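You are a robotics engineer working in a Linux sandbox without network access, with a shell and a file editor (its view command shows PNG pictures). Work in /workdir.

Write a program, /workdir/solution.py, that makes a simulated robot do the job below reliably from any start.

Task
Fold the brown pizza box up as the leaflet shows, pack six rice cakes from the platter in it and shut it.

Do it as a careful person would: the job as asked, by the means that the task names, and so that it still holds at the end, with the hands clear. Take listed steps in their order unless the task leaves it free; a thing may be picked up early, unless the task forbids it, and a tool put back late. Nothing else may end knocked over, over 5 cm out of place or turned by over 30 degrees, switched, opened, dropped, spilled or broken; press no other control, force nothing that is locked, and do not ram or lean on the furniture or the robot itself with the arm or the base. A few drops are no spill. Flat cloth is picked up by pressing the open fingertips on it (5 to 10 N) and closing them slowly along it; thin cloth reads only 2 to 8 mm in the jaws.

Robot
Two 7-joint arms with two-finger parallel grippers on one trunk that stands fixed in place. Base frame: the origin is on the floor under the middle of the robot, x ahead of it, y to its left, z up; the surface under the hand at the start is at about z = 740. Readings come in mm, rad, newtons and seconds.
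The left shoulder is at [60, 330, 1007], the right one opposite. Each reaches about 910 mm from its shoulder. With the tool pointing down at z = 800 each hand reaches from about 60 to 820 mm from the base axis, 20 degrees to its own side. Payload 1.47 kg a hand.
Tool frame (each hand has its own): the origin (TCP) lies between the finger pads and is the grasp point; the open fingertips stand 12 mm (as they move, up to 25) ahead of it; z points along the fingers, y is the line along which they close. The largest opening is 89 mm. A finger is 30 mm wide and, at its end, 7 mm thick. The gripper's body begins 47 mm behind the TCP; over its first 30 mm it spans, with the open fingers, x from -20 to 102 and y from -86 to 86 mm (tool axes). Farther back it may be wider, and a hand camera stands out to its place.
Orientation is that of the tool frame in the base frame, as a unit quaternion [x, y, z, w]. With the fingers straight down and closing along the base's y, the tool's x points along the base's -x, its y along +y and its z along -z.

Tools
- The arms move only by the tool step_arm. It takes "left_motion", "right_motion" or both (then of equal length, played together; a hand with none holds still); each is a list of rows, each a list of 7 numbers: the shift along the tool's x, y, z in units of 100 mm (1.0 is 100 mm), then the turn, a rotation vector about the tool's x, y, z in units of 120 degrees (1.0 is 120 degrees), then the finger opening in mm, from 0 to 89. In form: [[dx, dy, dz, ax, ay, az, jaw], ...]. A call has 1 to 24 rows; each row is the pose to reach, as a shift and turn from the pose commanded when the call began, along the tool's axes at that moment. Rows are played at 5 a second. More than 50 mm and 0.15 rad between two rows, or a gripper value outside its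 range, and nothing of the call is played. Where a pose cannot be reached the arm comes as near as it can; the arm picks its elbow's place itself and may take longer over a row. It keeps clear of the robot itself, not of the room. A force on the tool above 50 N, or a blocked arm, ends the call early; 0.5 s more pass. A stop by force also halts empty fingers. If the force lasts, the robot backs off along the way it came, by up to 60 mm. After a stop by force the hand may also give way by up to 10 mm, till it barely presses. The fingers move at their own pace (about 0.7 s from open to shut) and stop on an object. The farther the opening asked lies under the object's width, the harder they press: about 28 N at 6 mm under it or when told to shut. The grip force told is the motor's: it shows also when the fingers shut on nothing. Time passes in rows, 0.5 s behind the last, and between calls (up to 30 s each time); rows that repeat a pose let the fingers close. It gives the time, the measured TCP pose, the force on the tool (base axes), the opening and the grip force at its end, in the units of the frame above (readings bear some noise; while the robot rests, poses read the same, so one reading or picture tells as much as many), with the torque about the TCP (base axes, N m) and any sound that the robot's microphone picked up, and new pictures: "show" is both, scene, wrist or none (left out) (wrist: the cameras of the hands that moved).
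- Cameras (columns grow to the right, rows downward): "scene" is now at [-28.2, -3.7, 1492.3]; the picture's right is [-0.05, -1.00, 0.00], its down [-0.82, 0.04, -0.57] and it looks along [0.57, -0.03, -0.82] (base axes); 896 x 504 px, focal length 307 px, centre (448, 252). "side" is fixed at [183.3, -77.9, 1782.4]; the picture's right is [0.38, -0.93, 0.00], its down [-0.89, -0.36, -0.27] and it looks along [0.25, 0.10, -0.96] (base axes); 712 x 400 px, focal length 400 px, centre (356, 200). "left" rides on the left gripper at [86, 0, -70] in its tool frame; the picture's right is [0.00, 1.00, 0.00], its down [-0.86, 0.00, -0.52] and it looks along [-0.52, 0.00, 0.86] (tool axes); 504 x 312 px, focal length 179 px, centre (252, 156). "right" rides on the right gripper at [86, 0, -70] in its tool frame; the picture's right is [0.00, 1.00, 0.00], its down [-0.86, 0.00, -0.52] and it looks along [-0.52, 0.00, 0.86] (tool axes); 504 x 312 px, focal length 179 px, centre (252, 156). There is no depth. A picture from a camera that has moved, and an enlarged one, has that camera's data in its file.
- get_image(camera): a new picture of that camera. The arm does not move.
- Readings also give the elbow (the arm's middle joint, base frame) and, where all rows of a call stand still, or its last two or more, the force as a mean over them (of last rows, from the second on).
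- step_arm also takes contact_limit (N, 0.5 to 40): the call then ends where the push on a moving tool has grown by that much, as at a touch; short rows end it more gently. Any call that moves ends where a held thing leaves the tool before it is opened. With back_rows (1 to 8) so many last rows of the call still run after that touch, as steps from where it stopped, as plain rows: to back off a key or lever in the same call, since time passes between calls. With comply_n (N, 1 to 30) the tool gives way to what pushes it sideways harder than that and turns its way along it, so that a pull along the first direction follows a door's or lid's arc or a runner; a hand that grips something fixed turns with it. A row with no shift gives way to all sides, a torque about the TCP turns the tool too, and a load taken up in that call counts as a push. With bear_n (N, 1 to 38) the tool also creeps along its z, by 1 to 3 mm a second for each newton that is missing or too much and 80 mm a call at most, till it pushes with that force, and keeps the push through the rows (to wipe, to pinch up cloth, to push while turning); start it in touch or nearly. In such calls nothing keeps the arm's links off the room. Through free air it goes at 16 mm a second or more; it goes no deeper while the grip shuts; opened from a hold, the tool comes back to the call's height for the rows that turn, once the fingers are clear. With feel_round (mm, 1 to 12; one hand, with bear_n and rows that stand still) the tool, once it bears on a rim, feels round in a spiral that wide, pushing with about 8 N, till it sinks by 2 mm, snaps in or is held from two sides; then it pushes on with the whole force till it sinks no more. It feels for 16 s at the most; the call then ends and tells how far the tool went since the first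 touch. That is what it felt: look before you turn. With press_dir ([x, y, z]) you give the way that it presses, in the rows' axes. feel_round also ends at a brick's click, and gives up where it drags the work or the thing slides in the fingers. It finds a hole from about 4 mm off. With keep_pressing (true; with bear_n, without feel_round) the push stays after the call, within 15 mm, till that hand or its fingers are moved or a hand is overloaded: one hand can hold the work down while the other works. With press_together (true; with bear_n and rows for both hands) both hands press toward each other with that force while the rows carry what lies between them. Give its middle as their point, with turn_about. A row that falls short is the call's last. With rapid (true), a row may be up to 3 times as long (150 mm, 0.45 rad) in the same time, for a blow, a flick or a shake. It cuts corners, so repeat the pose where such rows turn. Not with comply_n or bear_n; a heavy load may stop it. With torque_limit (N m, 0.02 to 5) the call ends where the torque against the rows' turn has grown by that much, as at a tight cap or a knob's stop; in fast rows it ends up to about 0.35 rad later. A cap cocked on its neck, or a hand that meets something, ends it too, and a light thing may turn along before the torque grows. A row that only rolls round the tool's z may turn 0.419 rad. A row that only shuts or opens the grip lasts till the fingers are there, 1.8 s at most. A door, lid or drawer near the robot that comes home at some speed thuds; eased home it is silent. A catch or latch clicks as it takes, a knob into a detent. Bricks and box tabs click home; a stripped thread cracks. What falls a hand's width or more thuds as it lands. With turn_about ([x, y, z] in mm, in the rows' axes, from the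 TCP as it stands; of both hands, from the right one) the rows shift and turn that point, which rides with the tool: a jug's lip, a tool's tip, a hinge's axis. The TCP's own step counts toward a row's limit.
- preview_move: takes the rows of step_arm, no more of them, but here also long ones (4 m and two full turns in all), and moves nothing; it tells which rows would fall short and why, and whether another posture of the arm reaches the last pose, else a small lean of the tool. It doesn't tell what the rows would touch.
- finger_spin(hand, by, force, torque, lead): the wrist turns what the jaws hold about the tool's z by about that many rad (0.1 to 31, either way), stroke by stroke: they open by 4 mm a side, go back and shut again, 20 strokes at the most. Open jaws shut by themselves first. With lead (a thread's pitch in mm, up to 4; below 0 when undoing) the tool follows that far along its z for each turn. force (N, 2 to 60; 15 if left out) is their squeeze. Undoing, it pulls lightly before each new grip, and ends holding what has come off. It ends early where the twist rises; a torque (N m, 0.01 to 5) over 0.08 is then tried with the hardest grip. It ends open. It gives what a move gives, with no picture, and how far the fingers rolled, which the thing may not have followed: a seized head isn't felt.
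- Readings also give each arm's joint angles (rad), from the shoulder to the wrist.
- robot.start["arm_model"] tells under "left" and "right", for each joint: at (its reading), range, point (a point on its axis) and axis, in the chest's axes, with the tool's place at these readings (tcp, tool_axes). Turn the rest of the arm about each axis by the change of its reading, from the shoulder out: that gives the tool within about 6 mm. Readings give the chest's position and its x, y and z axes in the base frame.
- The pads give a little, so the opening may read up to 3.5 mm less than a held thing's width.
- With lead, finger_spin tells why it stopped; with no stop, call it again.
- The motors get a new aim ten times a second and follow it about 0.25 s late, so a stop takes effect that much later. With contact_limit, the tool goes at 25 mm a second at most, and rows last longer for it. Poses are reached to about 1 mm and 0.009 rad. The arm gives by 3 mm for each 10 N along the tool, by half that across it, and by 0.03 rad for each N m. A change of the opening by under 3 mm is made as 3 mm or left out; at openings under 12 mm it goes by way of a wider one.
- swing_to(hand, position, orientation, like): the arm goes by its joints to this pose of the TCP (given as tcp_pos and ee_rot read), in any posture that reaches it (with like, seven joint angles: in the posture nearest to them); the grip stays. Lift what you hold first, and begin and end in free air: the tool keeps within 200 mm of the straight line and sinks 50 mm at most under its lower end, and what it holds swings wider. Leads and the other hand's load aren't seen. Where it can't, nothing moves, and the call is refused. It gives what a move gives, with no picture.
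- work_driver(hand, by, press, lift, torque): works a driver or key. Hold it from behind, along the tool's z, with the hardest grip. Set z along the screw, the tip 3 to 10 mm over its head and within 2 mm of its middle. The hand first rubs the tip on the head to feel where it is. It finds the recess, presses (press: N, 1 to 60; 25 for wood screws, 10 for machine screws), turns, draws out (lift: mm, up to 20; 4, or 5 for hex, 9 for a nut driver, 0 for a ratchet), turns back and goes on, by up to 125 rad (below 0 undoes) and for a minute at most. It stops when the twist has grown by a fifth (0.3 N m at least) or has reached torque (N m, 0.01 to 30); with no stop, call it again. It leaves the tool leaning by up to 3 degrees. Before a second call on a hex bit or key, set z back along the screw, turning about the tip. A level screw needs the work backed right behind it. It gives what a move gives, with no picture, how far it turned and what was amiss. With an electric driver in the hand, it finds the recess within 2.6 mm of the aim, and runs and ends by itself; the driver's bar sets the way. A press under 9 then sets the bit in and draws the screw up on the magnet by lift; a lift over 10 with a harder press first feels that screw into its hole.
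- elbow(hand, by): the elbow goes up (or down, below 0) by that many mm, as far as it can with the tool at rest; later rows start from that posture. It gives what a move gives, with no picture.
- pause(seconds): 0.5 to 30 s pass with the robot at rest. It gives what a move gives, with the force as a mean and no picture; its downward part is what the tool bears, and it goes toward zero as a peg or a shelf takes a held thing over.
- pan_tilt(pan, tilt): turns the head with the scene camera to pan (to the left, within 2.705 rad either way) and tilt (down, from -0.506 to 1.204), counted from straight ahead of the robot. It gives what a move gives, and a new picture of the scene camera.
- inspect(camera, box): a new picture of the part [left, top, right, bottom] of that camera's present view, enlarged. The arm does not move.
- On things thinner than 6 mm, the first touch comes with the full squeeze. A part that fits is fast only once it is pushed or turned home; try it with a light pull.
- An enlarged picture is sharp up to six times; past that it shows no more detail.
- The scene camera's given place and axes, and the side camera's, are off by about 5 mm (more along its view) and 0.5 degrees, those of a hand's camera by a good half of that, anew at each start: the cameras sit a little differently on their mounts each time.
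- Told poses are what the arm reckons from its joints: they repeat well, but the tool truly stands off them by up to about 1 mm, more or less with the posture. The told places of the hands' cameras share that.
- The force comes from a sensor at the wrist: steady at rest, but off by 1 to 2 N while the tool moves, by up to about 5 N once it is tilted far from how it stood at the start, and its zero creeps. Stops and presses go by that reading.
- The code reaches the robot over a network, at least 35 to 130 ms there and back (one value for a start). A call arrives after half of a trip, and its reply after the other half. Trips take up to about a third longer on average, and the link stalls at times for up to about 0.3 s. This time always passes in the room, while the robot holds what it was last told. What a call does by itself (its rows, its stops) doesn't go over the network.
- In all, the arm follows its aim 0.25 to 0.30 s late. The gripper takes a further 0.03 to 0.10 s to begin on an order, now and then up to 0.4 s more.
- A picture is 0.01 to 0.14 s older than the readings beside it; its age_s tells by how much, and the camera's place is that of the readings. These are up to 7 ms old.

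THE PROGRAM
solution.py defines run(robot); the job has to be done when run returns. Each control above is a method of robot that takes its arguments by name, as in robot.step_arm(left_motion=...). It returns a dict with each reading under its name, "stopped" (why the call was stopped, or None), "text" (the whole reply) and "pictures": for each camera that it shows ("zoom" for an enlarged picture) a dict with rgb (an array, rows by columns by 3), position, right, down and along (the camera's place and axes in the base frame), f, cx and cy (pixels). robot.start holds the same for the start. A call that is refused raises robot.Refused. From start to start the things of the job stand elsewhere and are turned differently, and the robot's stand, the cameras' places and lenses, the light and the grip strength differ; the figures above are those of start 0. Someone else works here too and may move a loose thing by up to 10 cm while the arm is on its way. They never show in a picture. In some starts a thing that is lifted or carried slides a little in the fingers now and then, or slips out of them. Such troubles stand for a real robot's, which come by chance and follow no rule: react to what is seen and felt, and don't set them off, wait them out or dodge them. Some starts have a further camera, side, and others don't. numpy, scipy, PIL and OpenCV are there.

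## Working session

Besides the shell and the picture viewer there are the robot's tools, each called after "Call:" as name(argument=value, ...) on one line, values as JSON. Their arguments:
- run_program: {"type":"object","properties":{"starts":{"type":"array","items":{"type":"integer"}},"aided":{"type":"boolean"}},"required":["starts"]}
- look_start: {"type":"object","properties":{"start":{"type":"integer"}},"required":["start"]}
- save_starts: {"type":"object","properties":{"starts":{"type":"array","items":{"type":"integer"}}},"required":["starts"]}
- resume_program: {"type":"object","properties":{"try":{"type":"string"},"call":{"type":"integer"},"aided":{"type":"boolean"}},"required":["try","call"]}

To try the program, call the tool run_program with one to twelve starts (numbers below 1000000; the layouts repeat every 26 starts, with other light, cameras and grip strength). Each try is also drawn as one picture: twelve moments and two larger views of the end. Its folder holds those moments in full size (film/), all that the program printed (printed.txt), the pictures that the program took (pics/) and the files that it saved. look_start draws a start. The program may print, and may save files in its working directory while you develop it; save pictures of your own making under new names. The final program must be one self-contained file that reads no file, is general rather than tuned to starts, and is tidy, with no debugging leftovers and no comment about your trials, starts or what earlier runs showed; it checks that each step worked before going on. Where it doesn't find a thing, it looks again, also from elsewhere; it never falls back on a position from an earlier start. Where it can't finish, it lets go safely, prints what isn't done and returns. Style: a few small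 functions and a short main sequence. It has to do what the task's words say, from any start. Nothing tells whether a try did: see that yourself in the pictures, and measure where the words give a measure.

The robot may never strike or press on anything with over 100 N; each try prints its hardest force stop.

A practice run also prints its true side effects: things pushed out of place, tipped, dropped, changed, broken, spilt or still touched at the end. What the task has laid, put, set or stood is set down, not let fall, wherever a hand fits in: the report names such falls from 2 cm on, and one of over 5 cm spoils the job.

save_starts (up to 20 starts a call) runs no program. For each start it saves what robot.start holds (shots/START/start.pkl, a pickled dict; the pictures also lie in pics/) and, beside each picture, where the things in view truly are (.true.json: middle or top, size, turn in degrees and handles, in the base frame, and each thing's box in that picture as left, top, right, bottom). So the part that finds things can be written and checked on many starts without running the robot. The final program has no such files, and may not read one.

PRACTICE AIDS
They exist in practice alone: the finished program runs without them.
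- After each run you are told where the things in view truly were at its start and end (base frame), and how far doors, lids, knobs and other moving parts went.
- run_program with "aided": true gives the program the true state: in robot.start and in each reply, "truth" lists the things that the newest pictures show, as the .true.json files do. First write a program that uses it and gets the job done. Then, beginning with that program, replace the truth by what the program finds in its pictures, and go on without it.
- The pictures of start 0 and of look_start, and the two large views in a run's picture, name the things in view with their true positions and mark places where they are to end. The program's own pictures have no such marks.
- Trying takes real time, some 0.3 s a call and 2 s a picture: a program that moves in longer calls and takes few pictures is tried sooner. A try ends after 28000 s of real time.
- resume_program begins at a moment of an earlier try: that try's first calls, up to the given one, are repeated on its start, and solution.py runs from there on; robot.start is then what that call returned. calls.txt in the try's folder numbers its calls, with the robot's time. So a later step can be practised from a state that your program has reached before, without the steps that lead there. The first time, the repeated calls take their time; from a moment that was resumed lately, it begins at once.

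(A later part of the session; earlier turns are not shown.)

```bash
cd /workdir; cat dev/lib1.py
```

```text
import re
from collections import namedtuple
import cv2
import numpy as np
from scipy.spatial.transform import Rotation

X, Y, Z = np.eye(3)
HANDS = ("left", "right")
TABLE = 740.0
CARD = 3.0
SHOULDER = {"left": np.array([60.0, 330, 1007]), "right": np.array([60.0, -330, 1007])}
Pose = namedtuple("Pose", "p R jaw")


def vec(*values):
    return np.array(values, float)


def turn(axis, degrees):
    return Rotation.from_rotvec(np.asarray(axis, float) * np.radians(degrees))


def heading(degrees):
    return turn(Z, degrees).apply(X)


def tool(camera, towards=0, lean=0):
    """Fingers down, the camera on the side `camera`, the hand leaning `towards` by `lean` (degrees)."""
    return turn(heading(towards + 90), lean) * turn(Z, camera - 180) * turn(Y, 180)


def tip_length(jaw):
    return np.interp(jaw, [0, 15, 30, 45, 60, 75, 89], [24.2, 24.9, 24.8, 23.4, 20.7, 17, 12.1])


def tip_at(point, R, jaw=0, x=0, y=0):
    """The pose that brings the spot (x, y) in the plane of the fingertips to a point."""
    return Pose(np.asarray(point, float) - R.apply([x, y, tip_length(jaw)]), R, jaw)


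def shifted(pose, by=(0, 0, 0), jaw=None):
    return Pose(pose.p + by, pose.R, pose.jaw if jaw is None else jaw)


def between(a, b, step):
    spin = (a.R.inv() * b.R).as_rotvec()
    n = max(1, int(np.ceil(max(np.linalg.norm(b.p - a.p) / step, np.linalg.norm(spin) / 0.145))))
    return [Pose(a.p + (b.p - a.p) * k / n, a.R * Rotation.from_rotvec(spin * k / n), b.jaw) for k in range(1, n + 1)]


def within_reach(hand, pose):
    """Leans the hand about its fingertips, as far as its wrist is too near to the shoulder."""
    along = pose.R.apply(Z)
    arm = pose.p - 247 * along - SHOULDER[hand]
    lean = turn(np.cross(Z, arm) / np.hypot(*arm[:2]), np.degrees(max(0, 245 - np.linalg.norm(arm)) / 260))
    return Pose(pose.p + 24 * (along - lean.apply(along)), lean * pose.R, pose.jaw)


class Rig:
    def __init__(self, robot):
        self.robot, self.last, self.clicks = robot, robot.start, 0
        self.aim = {hand: self.pose(hand) for hand in HANDS}

    def pose(self, hand):
        r = self.last
        return Pose(vec(*r[hand + "_tcp_pos"]), Rotation.from_quat(r[hand + "_ee_rot"]), min(89, max(0, r[hand + "_gripper_width"])))

    def force(self, hand):
        return vec(*self.last[hand + "_wrist_force"])

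    def move(self, step=45, options={}, **ways):
        paths = {}
        for hand, way in ways.items():
            way = [self.aim[hand]] + [within_reach(hand, pose) for pose in ([way] if isinstance(way, Pose) else way)]
            paths[hand] = [pose for a, b in zip(way, way[1:]) for pose in between(a, b, step)]
        length = max(map(len, paths.values()))
        paths = {hand: path + path[-1:] * (length - len(path)) for hand, path in paths.items()}
        done = 0
        while done < length:
            rows = {}
            for hand, path in paths.items():
                p, back = self.aim[hand].p, self.aim[hand].R.inv()
                part = path[done:done + 24]
                rows[hand + "_motion"] = [[*back.apply(q.p - p) / 100, *(back * q.R).as_rotvec() / np.radians(120), float(q.jaw)] for q in part]
                self.aim[hand] = part[-1]
            self.last = self.robot.step_arm(**rows, **options)
            stopped = self.last["stopped"]
            self.clicks += "click" in self.last["text"]
            if "sound" in self.last["text"] or "click" in self.last["text"]: print('SOUND', self.last["time_s"], extra(self.last))
            short = [hand for hand in paths if np.linalg.norm(self.pose(hand).p - self.aim[hand].p) > 4 + 0.8 * np.linalg.norm(self.force(hand))]
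            if stopped or short:
                print('SHORT/STOP', short, stopped, [self.pose(h).p - self.aim[h].p for h in paths], extra(self.last))
                if stopped and ("passed its limit" in stopped or "force on" in stopped): raise RuntimeError(stopped)
                for hand in paths:
                    self.aim[hand] = self.pose(hand)._replace(jaw=self.aim[hand].jaw)
                if stopped and "left the tool" in stopped:
                    done = min(length - 1, done + int(re.search(r"row (\d+)", stopped)[1]))
                    return self.move(50, options, **{hand: path[done:] for hand, path in paths.items()})
                return False
            done += 24
        return True

    def swing(self, hand, pose):
        side = 1 if hand == "left" else -1
        bearing = np.arctan2(pose.p[1] - 330 * side, pose.p[0] - 60)
        camera = turn(Z, -np.degrees(bearing)).apply(pose.R.apply(X))
        like = [-side * bearing, 0, 0, 1.7, 0, 1.4, np.arctan2(camera[1], camera[0])]
        self.last = self.robot.swing_to(hand=hand, position=pose.p.tolist(), orientation=pose.R.as_quat().tolist(), like=[float(q) for q in like])
        self.aim[hand] = pose._replace(jaw=self.aim[hand].jaw)


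def mirrored(outline):
    return [(-u, v) for u, v in outline]


def both(outline):
    return outline + mirrored(outline)[::-1]


SIDE = [(86.5, -88), (136.5, -88), (136.5, 88), (86.5, 88)]
FRONT_EAR = [(89.5, -88), (134, -88), (134, -127), (124, -147), (89.5, -147)]
BACK_EAR = [(89.5, 88), (134, 88), (134, 124), (124, 144), (89.5, 144)]
WING = [(82, 147.5), (90.5, 149.7), (98.5, 155.5), (107.5, 165.7), (116, 179), (124, 192), (124, 289), (82, 305)]
Panel = namedtuple("Panel", "parent pivot axis outline")
PANELS = {
    "box": Panel(None, None, None, both([(86.5, -91.5), (86.5, 91.5)])),
    "nS": Panel("box", -86.5 * X, Y, mirrored(SIDE)),
    "fS": Panel("box", 86.5 * X, -Y, SIDE),
    "nFE": Panel("nS", -88 * Y, -X, mirrored(FRONT_EAR)),
    "fFE": Panel("fS", -88 * Y, -X, FRONT_EAR),
    "nBE": Panel("nS", 88 * Y, X, mirrored(BACK_EAR)),
    "fBE": Panel("fS", 88 * Y, X, BACK_EAR),
    "FW": Panel("box", -91.5 * Y, -X, both([(87, -91.5), (87, -141.5)])),
    "WT": Panel("FW", -141.5 * Y, -X, both([(83, -141.5), (83, -148.5)])),
    "IW": Panel("WT", -148.5 * Y, -X, both([(83, -148.5), (81, -195.5)])),
    "BW": Panel("box", 91.5 * Y, X, both([(86.5, 91.5), (86.5, 141.5)])),
    "LID": Panel("BW", 141.5 * Y, X, both([(82, 141.5), (82, 314)])),
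    "nW": Panel("LID", -82 * X, Y, mirrored(WING)),
    "fW": Panel("LID", 82 * X, -Y, WING),
    "FL": Panel("LID", 314 * Y, X, both([(77, 314), (65.5, 354)])),
}


class Box(dict):
    """x, y, yaw of the floor and the angle of each crease."""

    def but(self, **changes):
        return Box(self, **changes)

    def frame(self, name):
        panel = PANELS[name]
        if panel.parent is None:
            return turn(Z, self["yaw"]), vec(self["x"], self["y"], TABLE + CARD / 2)
        R, t = self.frame(panel.parent)
        fold = turn(panel.axis, self.get(name, 0))
        return R * fold, t + R.apply(panel.pivot - fold.apply(panel.pivot))

    def at(self, u, v, w=0, on="box"):
        R, t = self.frame(on)
        return R.apply([u, v, w]) + t

    def way(self, u, v, w=0, on="box"):
        return self.frame(on)[0].apply([u, v, w])

    def tool(self, camera, towards=0, lean=0):
        return tool(camera + self["yaw"], towards + self["yaw"], lean)


def touch(point, R, direction, jaw=0):
    """The pose in which the closed fingertips, coming along `direction`, just touch a point."""
    x, y, _ = np.tanh(8 * R.inv().apply(direction))
    return tip_at(point, R, jaw, 15 * x, 7 * y)
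```

```bash
cd /workdir; cat dev/a5.py
```

```text
OVERHANG = 48
SIDEWAYS = 0 if globals().get('LOCAL') else 0.13


def unit(v):
    return v / np.linalg.norm(v)


def span(a, b, step=8):
    return np.linspace(a, b, int(np.ceil(abs(b - a) / step)) + 1)


def ramp(x, a, b, fa, fb):
    return np.interp(x, [a, b], [fa, fb])


def drawn_back(pose, by):
    return shifted(pose, -by * pose.R.apply(Z))


def off_table(pose, gap=1.2):
    lowest = min((pose.p + pose.R.apply([x, y, 24.2]))[2] for x in (-15, 15) for y in (-7, 7))
    return shifted(pose, Z * max(0, TABLE + gap - lowest))


def over(rig, hand, pose, height=80):
    """The way up to a clear height, across, and down to a pose."""
    start = rig.aim[hand]
    lift = [shifted(q, Z * max(0, TABLE + height + 25 - q.p[2])) for q in (start, pose)]
    return [lift[0], lift[1], pose]


def bear(rig, hand, point, R, newtons, jaw=0):
    free = rig.force(hand)
    outward = unit((point - SHOULDER[hand]) * [1, 1, 0])
    rig.move(step=7, **{hand: [touch(point, R, -Z, jaw), touch(point - newtons * (0.45 * Z + SIDEWAYS * outward), R, -Z, jaw)]})
    missing = newtons - (rig.force(hand) - free)[2]
    if missing > 4:
        rig.move(step=6, **{hand: shifted(rig.aim[hand], -Z * min(10, missing / 1.8))})
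    print('press', hand, rig.force(hand) - free)


def press(rig, hand, point, R, newtons=22, jaw=0):
    rig.move(**{hand: over(rig, hand, touch(point + 8 * Z, R, -Z, jaw), 65)})
    bear(rig, hand, point, R, newtons, jaw)


def behind(box, name, u, v, R, depth, facing=None, inward=None):
    """The closed fingers at a panel's outer face, reaching `depth` past the spot (u, v) of its edge."""
    normal, along = box.way(0, 0, 1, name), R.apply(Z)
    inward = unit(along - max(0, along @ normal) * normal) if inward is None or along @ normal < 0 else box.way(*inward, on=name)
    return touch(box.at(u, v, -CARD / 2, name) + depth * inward, R, normal if facing is None else unit(normal + facing))


def survey(rig, box):
    for hand, side in (('left', 1), ('right', -1)):
        rig.swing(hand, Pose(vec(min(box['x'], 600), box['y'] + 30 + 150 * side, TABLE + 190), tool(0, 180 - 40 * side, 28), 89))
    rig.home = dict(box)


def pull(rig, box):
    def spot(b, off, z):
        return tip_at(b.at(135.3 + off, 68, z - 1.5), b.tool(1, 180, 30), 89, -15)
    goal = box.but(x=rig.edge + OVERHANG, yaw=0)
    rig.move(left=[spot(box, 15, 70), spot(box, 15, 25)], right=Pose(goal.at(30, -190, 150), tool(0, -90, 15), 0))
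    rig.move(step=13, left=spot(box, 15, -1))
    rig.move(step=20, left=[spot(goal, 0, -1), spot(goal, 8, 0), spot(goal, 8, 40)])
    box.update(goal)
    hover(rig, box, 'left', 110)


def wall_pose(box, s, angle, lean, v):
    name = "nS" if s < 0 else "fS"
    R = box.tool(0, 90 - 90 * s, ramp(angle, 90 - lean, 90, lean, 0))
    return behind(box.but(**{name: angle}), name, 136.5 * s, v, R, ramp(angle, 90, 130, 13, 10))


def bend_far_panel(rig, box, spot, near, tilt):
    def lifted(angle):
        R = box.tool(0, 180, 35)
        edge = box.at(86.5, -20) + turn(box.way(0, 1), angle).apply(box.way(near - 86.5, 0, -1.5))
        return tip_at(edge + 15 * R.apply(Z), R, 0, 15)
    press(rig, 'left', box.at(*spot, 1.5), box.tool(0, 90, 15), 20)
    hook = shifted(lifted(0), box.way(-5, 0, 0))
    rig.move(right=over(rig, 'right', drawn_back(hook, 35), 70))
    rig.move(step=25, right=[hook] + [lifted(a) for a in span(0, tilt, 5)])
    peek(rig, box, 'left', 'tilted', False)
    angles = span(tilt, 0, 5)
    rig.move(step=25, right=[lifted(a) for a in angles] + [hook],
             left=[touch(box.at(*spot, 1.5 + np.interp(a / tilt, [0, 0.48, 0.76], [13, 1, -8])), rig.aim['left'].R, -Z) for a in angles])
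    rig.move(step=10, left=shifted(rig.aim['left'], 20 * Z))


def start_far_wall(rig, box):
    bend_far_panel(rig, box, (116, 20), -136.5, 44)
    hover(rig, box, 'left', 110)


def overfold(rig, box, hand, pose, first, top, seconds):
    rig.move(step=20, **{hand: [pose(a) for a in span(first, top, 9)]})
    rig.last = rig.robot.pause(seconds=seconds)
    peek(rig, box, hand, 'held', False); brief(rig, 'max', hand)
    back = [pose(a) for a in span(top, 80, 18)]
    rig.move(**{hand: back + [shifted(back[-1], 30 * Z + (pose(65).p - back[-1].p))]})


def fold_near_wall(rig, box):
    press(rig, 'left', box.at(0, 30, 1.5), box.tool(0, 90, 35), 24)
    peek(rig, box, 'right', 'pressed')
    overfold(rig, box, 'right', lambda a: wall_pose(box, -1, a, 35, -20), 0, 155, 7)
    hover(rig, box, 'right', -110)


def fold_far_wall(rig, box):
    def pose(angle):
        return off_table(wall_pose(box, 1, angle, 12, 25))
    rig.move(left=over(rig, 'left', shifted(pose(17), box.way(15, 0, 60))))
    press(rig, 'right', box.at(0, -35, 1.5), box.tool(0, -90, 38), 24)
    peek(rig, box, 'left', 'pressed')
    start = shifted(pose(17), box.way(15, 0))
    rig.move(step=25, left=[shifted(start, Z * z) for z in (14, 6, 2, 0)])
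    overfold(rig, box, 'left', pose, 17, 159, 7)
    hover(rig, box, 'left', 110)


def fold_ear(rig, box, hand, s, e):
    """s: near or far side, e: front or back."""
    def spot(inward, beyond, jaw=0, z=7):
        return tip_at(box.at(s * (86.5 - inward), e * (88 + beyond), z), box.tool(90 * e), jaw)

    def opening(inward, beyond, first, second):
        return [spot(inward, beyond, first), spot(inward, beyond, first)._replace(jaw=second)]
    way = [spot(-48, 48), spot(-10, 53), spot(15, 44), *opening(27, 28, 0, 24), *opening(19, 23, 24, 50), spot(9, 17, 50), spot(10, 3, 50), spot(13, -2, 40), spot(13, -8, 33), spot(8, -18, 23)]
    rig.move(**{hand: over(rig, hand, shifted(way[0], 12 * Z), 60)})
    rig.move(step=26, **{hand: way + [spot(3, -24, 10)] * 4}); brief(rig, 'pinched', hand)
    rig.move(step=26, **{hand: [spot(3, -24, 10)._replace(jaw=43), spot(16, -16, 43), spot(16, -16, 43, 62)]})
    peek(rig, box, hand, 'ear')


def hover(rig, box, hand, v):
    side = 1 if hand == 'left' else -1
    rig.move(**{hand: [shifted(rig.aim[hand], Z * max(0, TABLE + 90 - rig.aim[hand].p[2])), Pose(box.at(30, v, 140), box.tool(0, 90 * side, 8), 0)]})
    relax(rig, hand)


def relax(rig, hand):
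    q = rig.last[hand + '_joint angles']
    if abs(q[0]) > (2.5 if hand == 'left' else 1.6) or abs(q[1]) > 1.15:
        t = rig.last['time_s']
        try:
            rig.swing(hand, rig.aim[hand])
        except rig.robot.Refused as e:
            print('swing refused', e)
        print('relax', hand, np.array(q), np.array(rig.last[hand + '_joint angles']), round(rig.last['time_s'] - t, 1))


def back_ears(rig, box):
    for s in (1, -1):
        fold_ear(rig, box, 'left', s, 1)
    hover(rig, box, 'left', 110)


def shift_tray(rig, box, goal):
    def grip(b, z, jaw):
        return tip_at(b.at(-87, 20, z), b.tool(90), jaw)
    rig.move(left=shifted(rig.aim['left'], 30 * Z))
    rig.move(left=over(rig, 'left', grip(box, 15, 36), 60))
    rig.move(step=15, left=[grip(box, 15, 36)._replace(jaw=0), grip(box, 15, 0), grip(goal, 15, 0), grip(goal, 15, 0), grip(goal, 15, 0)._replace(jaw=26)])
    rig.move(left=grip(goal, 70, 26))
    box.update(goal)


def front_ears(rig, box):
    hover(rig, box, 'right', -130)
    if box['x'] > rig.edge + OVERHANG + 7 or abs(box['yaw']) > 2:
        shift_tray(rig, box, box.but(x=rig.edge + OVERHANG - 2, yaw=0)); peek(rig, box, 'right', 'shifted')
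    press(rig, 'left', box.at(0, 45, 1.5), box.tool(0, 90, 38))
    peek(rig, box, 'right', 'held')
    for s in (1, -1):
        fold_ear(rig, box, 'right', s, -1)
    hover(rig, box, 'right', -130)


def raise_front(rig, box):
    def pose(angle):
        return behind(box.but(FW=angle, WT=0, IW=0), "IW", -82, -178, box.tool(0, 180, 35), 17, box.way(0, 0.3))
    if box.at(-82, -178)[0] > rig.edge - 24:
        shift_tray(rig, box, box.but(x=rig.edge + OVERHANG - 2, yaw=0)); peek(rig, box, 'right', 'shifted')
        press(rig, 'left', box.at(0, 45, 1.5), box.tool(0, 90, 38))
    hook = shifted(pose(0), box.way(-6, 0, -3))
    rig.move(right=over(rig, 'right', drawn_back(hook, 35), 60))
    rig.move(step=25, right=[hook] + [pose(a) for a in span(0, 92)])
    peek(rig, box, 'right', 'raised', False)
    rig.move(right=[pose(a) for a in span(92, 36, 14)] + [shifted(pose(36), box.way(-15, -15))])
    box["FW"] = 42
    hover(rig, box, 'right', -190)


def grip_pose(box, name, station, angle, reach, jaw=0, offset=0):
    """Jaws on both faces of a panel that stands at `angle`, the tips `reach` from its crease."""
    b, panel = box.but(**{name: angle}), PANELS[name]
    normal, axis = b.way(0, 0, 1, name), b.way(*panel.axis, on=name)
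    radial = np.cross(normal, axis)
    R = Rotation.from_matrix(np.column_stack([np.cross(normal, radial), -normal, -radial]))
    point = b.at(*(panel.pivot + station * np.abs(panel.axis)), on=name) + reach * radial + offset * normal
    return Pose(point + 24.2 * radial, R, jaw)


def crease_front(rig, box):
    def at(top, jaw=7):
        return grip_pose(box.but(FW=box["FW"] - top / 9), "WT", 0, top, min(1.5, top / 20 - 3), jaw)
    rig.move(right=over(rig, 'right', drawn_back(at(0, 30), 70), 110))
    rig.move(step=25, right=at(0, 30))
    rig.move(right=[at(0)] + [at(a) for a in span(0, 100)] + [at(100)] * 3)
    peek(rig, box, 'right', 'max', False); brief(rig, 'max', 'right')
    if np.linalg.norm(rig.force('right')) < 2.5: raise RuntimeError('fork missed')
    end = at(50, 24)
    rig.move(right=[at(a) for a in span(100, 50)] + [end, drawn_back(end, 70)])


BACKZ, TUCKR = 30, 37
PUSHES = [(0, 0), (6, 4), (12, 8), (17, 10), (22, 12), (27, 14), (31, 15), (29, 2), (22, -4)]


def strip(box, R, u, reach, wall, top, fold=0):
    b = box.but(FW=wall, WT=top, IW=fold)
    return touch(b.at(u, -148.5 - reach, -CARD / 2, "IW"), R, b.way(0, 0, 1, "IW"))


def roll_front(rig, box):
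    for k in range(3):
        outer = box.tool(0, -90, 40)
        rig.move(right=over(rig, 'right', strip(box, outer, 24, 12, 24, 45), 90))
        rig.move(step=14, right=[strip(box, outer, 24, 12, a, t) for a, t in [(a, 45) for a in span(24, 80)] + [(86, 55), (90, 65), (90, 78), (90, 90), (90, 104)]]); brief(rig, 'over', 'right')
        peek(rig, box, 'right', 'over', False)
        tuck_inner(rig, box, k == 0 and globals().get('WEAK', rig.variant == 3))
        peek(rig, box, 'right', 'rolled')
        if box['FW'] > 80: break
        print('RETRY roll')
        press(rig, 'left', box.at(0, 45, 1.5), box.tool(0, 90, 38))
        peek(rig, box, 'right', 'again')
    if not rig.clicks:
        print('NO CLICK, pressing')
        press(rig, 'right', box.at(0, -87, 51.5), box.tool(0, -90, 0), 24)
        peek(rig, box, 'left', 'pressed top', False)
        hover(rig, box, 'right', -110)


def tuck_inner(rig, box, weak):
    outer, inner = box.tool(0, -90, 40), box.tool(0, 90, 40)

    def backing(gap, z=BACKZ):
        return touch(box.at(-12, -93 - gap, z), outer, box.way(0, 1))
    held = strip(box, inner, -12, 25, 90, 92, 20)
    rig.move(step=25, left=[shifted(rig.aim['left'], 15 * Z), shifted(rig.aim['left'], 80 * Z), shifted(held, 40 * Z)])
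    peek(rig, box, 'left', 'let go', False)
    rig.move(step=10, left=held); brief(rig, 'taken', 'left', 'right')
    rig.move(step=20, right=[shifted(rig.aim['right'], 20 * Z), backing(25, 70), backing(25), backing(0)]); brief(rig, 'backed', 'left', 'right')
    rig.move(step=8, left=[strip(box, inner, -12, ramp(a, 20, 60, 25, TUCKR), 90, 92, a) for a in span(20, 72)], right=backing(-2)); brief(rig, 'tucked', 'left', 'right')
    peek(rig, box, 'left', 'tucked', False)
    start = rig.aim['left']
    fine = [np.array(a) + (np.array(b) - a) * k / 3 for a, b in zip(PUSHES, PUSHES[1:]) for k in (1, 2, 3)]
    for part in (fine[:12], fine[12:15], fine[15:18], fine[18:]) if not weak else [fine[:5]]:
        if part[-1][0] > 22 and np.linalg.norm(rig.force('left')) > 27:
            continue
        if part[-1][1] < 0:
            most = (start.p - rig.aim['left'].p) @ box.way(0, 1)
            part = [(most - k, 12 - 3 * k) for k in range(1, 7)]
        rig.move(left=[shifted(start, box.way(0, -push, rise)) for push, rise in part], right=[backing(-2 - push / 2, BACKZ - 0.4 * rise) for push, rise in part])
        brief(rig, 'more', 'left', 'right'); peek(rig, box, 'left', 'more', False)
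    rig.move(step=5, left=touch(box.at(-12, -68, 22), inner, box.way(0, -1)), right=backing(15))
    rig.move(left=shifted(rig.aim['left'], box.way(0, 50, 80)), right=backing(20, 90))
    hover(rig, box, 'left', 130)
    hover(rig, box, 'right', -110)


def place_tray(rig, box):
    if box['IW'] < 60 and not rig.clicks: raise RuntimeError('NOT LOCKED')
    goal = box.but(x=rig.edge + 42, y=max(-30, rig.home['y'] - 122), yaw=2)
    carry_tray(rig, box, goal)


def hook(rig, box, pose, also={}):
    below = shifted(pose, box.way(0, 9, -3))
    rig.move(left=over(rig, 'left', drawn_back(below, 40), 70))
    return below


def flap_corner(rig, box):
    return min(-58, rig.edge - box.at(0, 350)[0] - 21)


def raise_lid(rig, box):
    def pose(angle):
        return behind(box.but(BW=angle, LID=min(angle, 9), FL=0), "FL", ramp(angle, 20, 60, flap_corner(rig, box), -20), 354, box.tool(0, 90, 35), 17, None, (0, -1))
    below = hook(rig, box, pose(0))
    press(rig, 'right', box.at(0, 20, 1.5), box.tool(0, -90, 35))
    rig.move(step=30, left=[below] + [pose(a) for a in span(0, 88, 7)])
    peek(rig, box, 'left', 'raised', False)
    rig.move(left=[pose(a) for a in span(88, 22, 11)] + [shifted(pose(22), box.way(0, 40, -10)), Pose(box.at(30, 400, 190), box.tool(0, 90, 35), 0)])
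    box["BW"] = 28


def start_far_wing(rig, box):
    def fork(angle, jaw=7):
        R, _ = box.but(fW=angle).frame("fW")
        return tip_at(box.but(fW=angle).at(105, 274, on="fW"), R * turn(X, 90), jaw)
    rig.move(left=[drawn_back(shifted(fork(0, 34), 30 * Z), 100), drawn_back(fork(0, 34), 50)])
    rig.move(step=25, left=fork(0, 34))
    rig.move(left=[fork(0, 34)._replace(jaw=7)] + [fork(a) for a in span(0, 88)])
    peek(rig, box, 'left', 'forked', False); brief(rig, 'forked', 'left')
    end = fork(44)._replace(jaw=26)
    rig.move(left=[fork(44), end, drawn_back(end, 60), Pose(box.at(30, 400, 190), box.tool(0, 90, 35), 0)])


def wing_pose(box, s, angle):
    name = "nW" if s < 0 else "fW"
    return behind(box.but(BW=0, LID=0, **{name: angle}), name, 116 * s, 292, box.tool(0, 90, 40), 16, box.way(-0.3 * s * (angle < 90), 0), (-0.5 * s, -0.8))


def crease(rig, box, pose, first, top, seconds):
    rig.move(step=20, left=[pose(a) for a in span(first, top, 12)])
    rig.last = rig.robot.pause(seconds=seconds)
    peek(rig, box, 'left', 'held', False); brief(rig, 'max', 'left')
    back = [pose(a) for a in span(top, top / 2, 18)]
    rig.move(left=back + [drawn_back(shifted(back[-1], pose(top / 2 - 20).p - back[-1].p), 50), Pose(box.at(30, 370, 130), box.tool(0, 90, 30), 0)])


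def lay_lid(rig, box):
    R, rest = box.tool(0, -90, 33), box.get("BW", 28)

    def down(angle):
        return touch(box.but(BW=angle, LID=0).at(0, 228, 1.5, "LID"), R, -Z)
    rig.move(left=Pose(box.at(30, 400, 150), box.tool(0, 90, 30), 0), right=[shifted(rig.aim['right'], 110 * Z), shifted(down(rest), box.way(0, -25, 30))])
    rig.move(step=20, right=[down(a) for a in span(rest + 5, 3, 6)])
    bear(rig, 'right', box.at(0, 228, 1.5), R, 24)


def fold_far_wing(rig, box):
    def pose(angle):
        return off_table(wing_pose(box, 1, angle))
    start = shifted(pose(35), box.way(22, 5))
    rig.move(step=30, left=[shifted(start, Z * z) for z in (70, 14, 6, 0)])
    peek(rig, box, 'left', 'ready', False)
    crease(rig, box, pose, 35, 175, 1)


def fold_near_wing(rig, box):
    rig.move(step=25, left=hook(rig, box, wing_pose(box, -1, 0)))
    crease(rig, box, lambda a: wing_pose(box, -1, a), 0, 175, 1)


def fold_flap(rig, box):
    def pose(angle):
        u = ramp(angle, 45, 85, flap_corner(rig, box), 0)
        return behind(box.but(BW=0, LID=0, FL=angle), "FL", u, 354, box.tool(0, 90, 35), ramp(angle, 20, 120, 17, 12), None, (0, -1))
    rig.move(step=25, left=hook(rig, box, pose(0)))
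    crease(rig, box, pose, 0, [112, 112, 100, 126][rig.variant], 0.5)


def let_lid_up(rig, box):
    rig.move(step=25, right=[touch(box.but(BW=a, LID=0).at(0, 240, 1.5, 'LID'), rig.aim['right'].R, -Z) for a in span(0, 48, 8)])
    rig.move(right=Pose(box.at(0, 70, 150), box.tool(0, -90, 15), 0))
    hover(rig, box, 'right', -90)
    peek(rig, box, 'right', 'lid up')
    carry_tray(rig, box, box.but(x=rig.edge + 100, yaw=0))


def carry_tray(rig, box, goal):
    def grip(b, z, jaw):
        return tip_at(b.at(0, -88, z), b.tool(0), jaw)
    rig.move(right=over(rig, 'right', grip(box, 15, 36), 60))
    rig.move(right=[grip(box, 15, 36)._replace(jaw=0), grip(box, 15, 0)]); brief(rig, 'pinch', 'right')
    rig.move(step=20, right=grip(goal, 15, 0))
    rig.move(right=grip(goal, 15, 0)._replace(jaw=26))
    rig.move(right=grip(goal, 75, 26)); brief(rig, 'open', 'right')
    hover(rig, goal, 'right', -80)


def loose(rig, box):
    r = rig.robot.get_image(camera='right')
    return sorted((t for t in thing(r, 'rice cake') if t['centre'][1] < box['y'] - 95), key=lambda t: (round(t['centre'][0] / 30), -t['centre'][1]))


def pack(rig, box):
    places = [(u, v) for u in (-49, 0, 49) for v in (38, -32)]
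    rig.move(right=Pose(vec(rig.edge + 190, box['y'] - 200, TABLE + 150), tool(0), 58))
    peek(rig, box, 'right', 'before')
    cakes = loose(rig, box)
    for attempt in range(10):
        if not places or not cakes: break
        cake = cakes[0]
        for k in range(3):
            x, y, _ = cake['centre']
            at = tip_at((x, y, TABLE + 13.5), tool((cake['yaw'] + 135) % 90 - 45), 41)
            rig.move(right=shifted(at, 50 * Z, 58))
            peek(rig, box, 'right', 'cake', False)
            cakes = loose(rig, box)
            cake = min(cakes, key=lambda t: np.hypot(t['centre'][0] - x, t['centre'][1] - y))
            if np.hypot(cake['centre'][0] - x, cake['centre'][1] - y) < 2: break
            print('CAKE MOVED', x, y, cake['centre'])
        cakes.remove(cake)
        rig.move(right=shifted(at, 24 * Z, 58))
        if not rig.move(step=12, options=dict(contact_limit=4), right=shifted(at, jaw=58)):
            print('TOUCHED', [t['centre'] for t in loose(rig, box)])
            rig.move(right=shifted(at, 70 * Z, 58)); cakes = loose(rig, box); continue
        rig.move(right=[at] * 2); brief(rig, 'grip', 'right')
        to = tip_at(box.at(*places[0], 11.5), box.tool(0), 41)
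        rig.move(step=35, right=[shifted(at, 64 * Z), shifted(to, 64 * Z)]); brief(rig, 'carried', 'right')
        peek(rig, box, 'right', 'cake', False)
        if rig.last['right_grip_force'] > 1.5:
            rig.move(step=20, right=[shifted(to, 8 * Z), shifted(to, 4 * Z), to]); brief(rig, 'set', 'right')
            places.pop(0)
        else:
            print('LOST CAKE'); cakes = loose(rig, box)
        rig.move(right=shifted(rig.aim['right'], jaw=52))
        rig.move(right=shifted(to, 62 * Z, 52))
    hover(rig, box, 'right', -110)
    print([(t['centre'], t['yaw']) for t in thing(rig.robot.get_image(camera='right'), 'rice cake')])


def shut(rig, box):
    def pose(angle):
        b = box.but(BW=min(90, angle), LID=max(min(angle, 6), angle - 90))
        return behind(b, "LID", 0, 314, box.tool(0, 90, ramp(angle, 90, 180, 35, 25)), ramp(angle, 10, 60, 17, 24), None, (0, -1))

    def on_lid(angle, s):
        b = box.but(BW=90, LID=angle)
        return touch(b.at(0, 141.5 + s, -1.5, "LID"), box.tool(0, 90, 32), b.way(0, 0, 1, "LID"))

    def guide(v, w=55):
        return tip_at(box.at(0, v, w), box.tool(-90, -90, 5), 0, -15)
    first = max(10, box.get("BW", 0) - 8)
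    below = hook(rig, box, pose(first))
    press(rig, 'right', box.at(0, -88, 51.5), box.tool(0, -90, 38), 18)
    rig.move(step=30, left=[below] + [pose(a) for a in span(first, 116, 6)])
    peek(rig, box, 'left', 'up', False); brief(rig, 'up', 'left')
    rig.move(right=[shifted(rig.aim['right'], box.way(0, -40, 25)), guide(-160, 80)])
    rig.move(step=14, left=[pose(122)] + [on_lid(ramp(s, 150, 75, 33, 50), s) for s in span(150, 75, 15)], right=guide(-135, 86))
    peek(rig, box, 'right', 'slid', False); brief(rig, 'slid', 'left')
    rig.move(step=6, left=[on_lid(a, 75) for a in span(52, 71, 4)])
    peek(rig, box, 'right', 'low', False); brief(rig, 'low', 'left')
    rig.move(step=7, right=[guide(-110, 84), guide(-100, 70), guide(-90, 60), guide(-79)])
    peek(rig, box, 'right', 'flap', False); brief(rig, 'flap', 'left', 'right')
    rig.move(step=3, left=[on_lid(a, 75) for a in span(71, 87, 2)])
    peek(rig, box, 'right', 'in', False); brief(rig, 'in', 'left', 'right')
    flat = tip_at(box.at(0, -79, 51.5), box.tool(-90), 0)
    rig.move(step=15, right=[guide(-100), guide(-100, 85), shifted(flat, 32 * Z)])
    peek(rig, box, 'right', 'free', False); brief(rig, 'free', 'left', 'right')
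    rig.move(step=6, right=[flat, shifted(flat, -6 * Z)], left=shifted(rig.aim['left'], box.way(0, 15, 30)))
    rig.last = rig.robot.pause(seconds=[5, 1, 5, 5][rig.variant])
    peek(rig, box, 'right', 'home', False); brief(rig, 'home', 'left', 'right')
    rig.move(step=10, right=shifted(flat, 30 * Z))
    peek(rig, box, 'right', 'off', False)
    rig.move(left=Pose(box.at(30, 170, 190), box.tool(0, 90, 15), 0), right=Pose(box.at(30, -170, 150), box.tool(0, -90, 15), 0))
    for wait in (3, 10, 20):
        rig.last = rig.robot.pause(seconds=wait)
        peek(rig, box, 'right', 'later')


STEPS = [(survey, 'left'), (pull, 'left'), (start_far_wall, 'left'), (fold_near_wall, 'right'), (fold_far_wall, 'left'), (back_ears, 'left'), (front_ears, 'right'), (raise_front, 'right'), (crease_front, 'right'), (roll_front, 'right'), (place_tray, 'right'),
         (raise_lid, 'left'), (start_far_wing, 'left'), (lay_lid, 'left'), (fold_far_wing, 'left'), (fold_near_wing, 'left'), (fold_flap, 'left'), (let_lid_up, 'right'), (pack, 'right'), (shut, 'right')]
```

```bash
cd /workdir; cat dev/dbg.py dev/main1.py dev/data.py dev/pv.py dev/ev1.py dev/sv.py
```

```text
import builtins, json
np.set_printoptions(precision=1, suppress=True, linewidth=200)
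_log=open('log.txt','w') if not globals().get('LOCAL') else None
def print(*a,**k): builtins.print(*a,file=_log,flush=True)
SHORT={'left side':'nS','right side':'fS','left front ear':'nFE','right front ear':'fFE','left back ear':'nBE','right back ear':'fBE','front wall':'FW','wall top':'WT','inner wall':'IW','back wall':'BW','lid':'LID','lid flap':'FL','left lid wing':'nW','right lid wing':'fW'}
def extra(r): return [l[:260] for l in r['text'].split('\n') if l and not l.startswith(('time_s','left_','right_','chest','head','left joints','right joints','stopped'))] or ''
def truth(r):
    d={}
    for t in r.get('truth',[]):
        if t['name']=='brown pizza box': d.update(x=t['centre'][0],y=t['centre'][1]-91.5*(1-np.cos(np.radians(t['tilt']))),yaw=t['yaw'],tilt=t['tilt'])
        elif t['name'].startswith('brown') and 'now' in t: d[SHORT[t['name'][16:]]]=t['now']
    return d
def fmt(d): return ' '.join(f'{k}={v:.0f}' if k!='yaw' else f'yaw={v:.1f}' for k,v in d.items() if abs(v)>1.5 or k=='yaw')
def peek(rig,box,cam,tag='',update=True):
    d={}; shots=[]
    for c in ([cam] if globals().get('LOCAL') or tag=='cake' else ['left','right'] if not update else ['scene','left','right']): 
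        r=rig.robot.get_image(camera=c); d.update(truth(r)); shots.append(dict(cam=c,position=[float(x) for x in r['pictures'][c]['position']],truth=r.get('truth')))
    if not globals().get('LOCAL'):
        with open('looks.jsonl','a') as f: f.write(json.dumps(dict(tag=tag,t=rig.last['time_s'],shots=shots,prior=box,seen=d,edge=rig.edge,readings={k:v for k,v in rig.last.items() if k.startswith(('left_','right_'))}),default=float)+'\n')
    print(f"   {tag} t={rig.last['time_s']}:",fmt(d))
    if update:
        box.update(d)
        if globals().get('NOISE'):
            for k,sd in dict(x=1,y=1,yaw=.4,FW=2,BW=2).items(): box[k]+=NOISE*sd*np.clip(RNG.normal(),-1.7,1.7)
    return d
def brief(rig,tag,*hands):
    for h in hands: print(f"{tag} {h[0]} t={rig.last['time_s']} e={rig.pose(h).p-rig.aim[h].p} F={rig.force(h)} w={rig.last[h+'_gripper_width']} g={rig.last[h+'_grip_force']}",extra(rig.last))
def thing(r,name): return [t for t in r['truth'] if t['name']==name]


def run(robot):
    if globals().get('LOCAL'): return run_(robot)
    try: run_(robot)
    except Exception:
        import traceback; print(traceback.format_exc()[-900:])


def run_(robot):
    rig = Rig(robot)
    box = Box(truth(robot.start))
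    rig.edge = globals().get('EDGE') or (thing(robot.start, 'platter') or [dict(centre=[box['x']])])[0]['centre'][0] - 200
    first, last = globals().get('RANGE', (0, 99))
    rig.variant = globals().get('VARIANT', int(abs(robot.start['pictures']['scene']['position'][2]) * 10) % 4 if robot.start.get('pictures') else 0); print('variant', rig.variant)
    rig.home = dict(globals().get('HOME') or box)
    if first:
        if globals().get('LOCAL'):
            rig.aim = robot.aims
        else:
            for cam in ('scene', 'left', 'right'): peek(rig, box, cam, 'resume')
    for i, (step, cam) in list(enumerate(STEPS))[first:last]:
        step(rig, box); peek(rig, box, cam, f'== {i} {step.__name__}')
        if globals().get('LOCAL'): robot.keep(i + 1, rig.aim)
"""Recorded looks with a filled-in true state."""
import pickle,os,glob,json,numpy as np
from looks import looks
from tools import load
NAMES='nS fS nFE fFE nBE fBE FW WT IW BW LID nW fW FL'.split()
def run(name):
    c=f'/tmp/data_{name}.pkl'
    if os.path.exists(c): return pickle.load(open(c,'rb'))
    L=looks(name); st={k:0. for k in NAMES}; out=[]
    for l in L:
        st=dict(st,**l['seen']); 
        out.append(dict(tag=l['tag'],t=l['t'],true=st,seen=l['seen'],prior=l['prior'],edge=l['edge'],files={s['cam']:s['file'] for s in l['shots']},readings=l['readings'],things=[t for s in l['shots'] for t in s['truth']]))
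    d=dict(name=name,looks=out,start={c:f'/workdir/runs/{name}/pics/000_{c}.png' for c in('scene','left','right')})
    pickle.dump(d,open(c,'wb')); return d
RUNS=sorted(os.path.basename(p) for p in glob.glob('/workdir/runs/02[45]_*'))
import sys,time; from data import *
from PIL import Image
exec(open('/workdir/dev/geo.py').read()+open('/workdir/dev/see.py').read())
def tbox(l):
    t=l['true']; b=Box({k:v for k,v in t.items() if k!='tilt'})
    if t.get('tilt',0)>5: b['floor']=t['tilt']; b['BW']=0
    return b
def draw(view,box,reach=3):
    im=cv2.resize(np.clip(view.rgb,0,255).astype(np.uint8),None,fx=2,fy=2,interpolation=cv2.INTER_CUBIC)
    m=outline_marks(box,view)
    for p in view.pixel(placed(box.frames(),m)[0]): cv2.circle(im,tuple(((p*2+.5)*16).astype(int)),24,(255,0,0),-1,16,4)
    m=match_outline(box,view,reach)[0]
    for p in view.pixel(placed(box.frames(),m)[0]): cv2.circle(im,tuple(((p*2+.5)*16).astype(int)),24,(0,255,0),-1,16,4)
    return im
def grid(ims,cols=2,out='/workdir/my/s.png',w=None):
    if w: ims=[cv2.resize(i,(w,int(i.shape[0]*w/i.shape[1])),interpolation=cv2.INTER_AREA) for i in ims]
    h=max(i.shape[0] for i in ims); ims=[np.pad(i,((0,h-i.shape[0]),(0,0),(0,0))) for i in ims]
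    ims=ims+[ims[0]*0]*(-len(ims)%cols); Image.fromarray(np.vstack([np.hstack(ims[i:i+cols]) for i in range(0,len(ims),cols)])).save(out)
class Run:
    def __init__(s,name):
        s.d=run(name); s.L=s.d['looks']; s.neutral={c:table_tint(load(f)) for c,f in s.d['start'].items()}; s.mounts={h:np.zeros(6) for h in HANDS}
    def view(s,cam,f): return View(cam,load(f),s.neutral[cam]).mount(s.mounts.get(cam,np.zeros(6)))
    def views(s,l): return [s.view(c,l['files'][c]) for c in HANDS if c in l['files']]
    def calibrate(s):
        vs=[s.view(c,s.d['start'][c]) for c in HANDS]+s.views(s.L[0])
        b,q=fit(tbox(s.L[0]).but(),vs,dict(x=20,y=20,yaw=5),s.mounts); return b,q,vs
np.set_printoptions(precision=2,suppress=True,linewidth=200)
from pv import *
import collections
rng=np.random.default_rng(0); res=collections.defaultdict(list)
for n in RUNS[int(sys.argv[1])::int(sys.argv[2])]:
    R=Run(n); R.calibrate(); cnt=collections.Counter()
    for l in R.L:
        if 'scene' not in l['files'] or l['tag'] in('ear','before'): continue
        tag=l['tag']; cnt[tag]+=1
        if tag.startswith('=='): tag='== '+tag.split()[2]
        elif tag in('pressed',): tag+=str(cnt[tag])
        T=tbox(l); slack=dict(x=8,y=8,yaw=3,**{k:5 for k in PANELS if abs(T[k])>3})
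        G=T.but(**{k:T[k]+rng.normal()*s/2 for k,s in slack.items()})
        t=time.time(); b,q=fit(G,R.views(l),slack)
        res[tag].append([b[k]-T[k] for k in('x','y','yaw')]+[q,time.time()-t])
        if np.abs(res[tag][-1][:2]).max()>3 or q<.4: print('  bad',n,tag,l['t'],np.array(res[tag][-1]))
for k,v in res.items():
    v=np.array(v); print(f'{k:20s}',len(v),'mean',v[:,:3].mean(0),'sd',v[:,:3].std(0),'q',v[:,3].min().round(2),v[:,3].mean().round(2),'t',v[:,4].mean().round(2))
from pv import *
ims=[]
for a in sys.argv[1:]:
    n,tag=a.split(':'); R=Run(n if '_' in n else '025_start'+n); R.calibrate()
    l=[l for l in R.L if l['tag'].endswith(tag) or str(l['t'])==tag][0]; print(a,{k:round(v) for k,v in tbox(l).items()},'seen',list(l['seen']))
    ims+=[draw(v,tbox(l)) for v in R.views(l)]
grid(ims,2,w=900)
```

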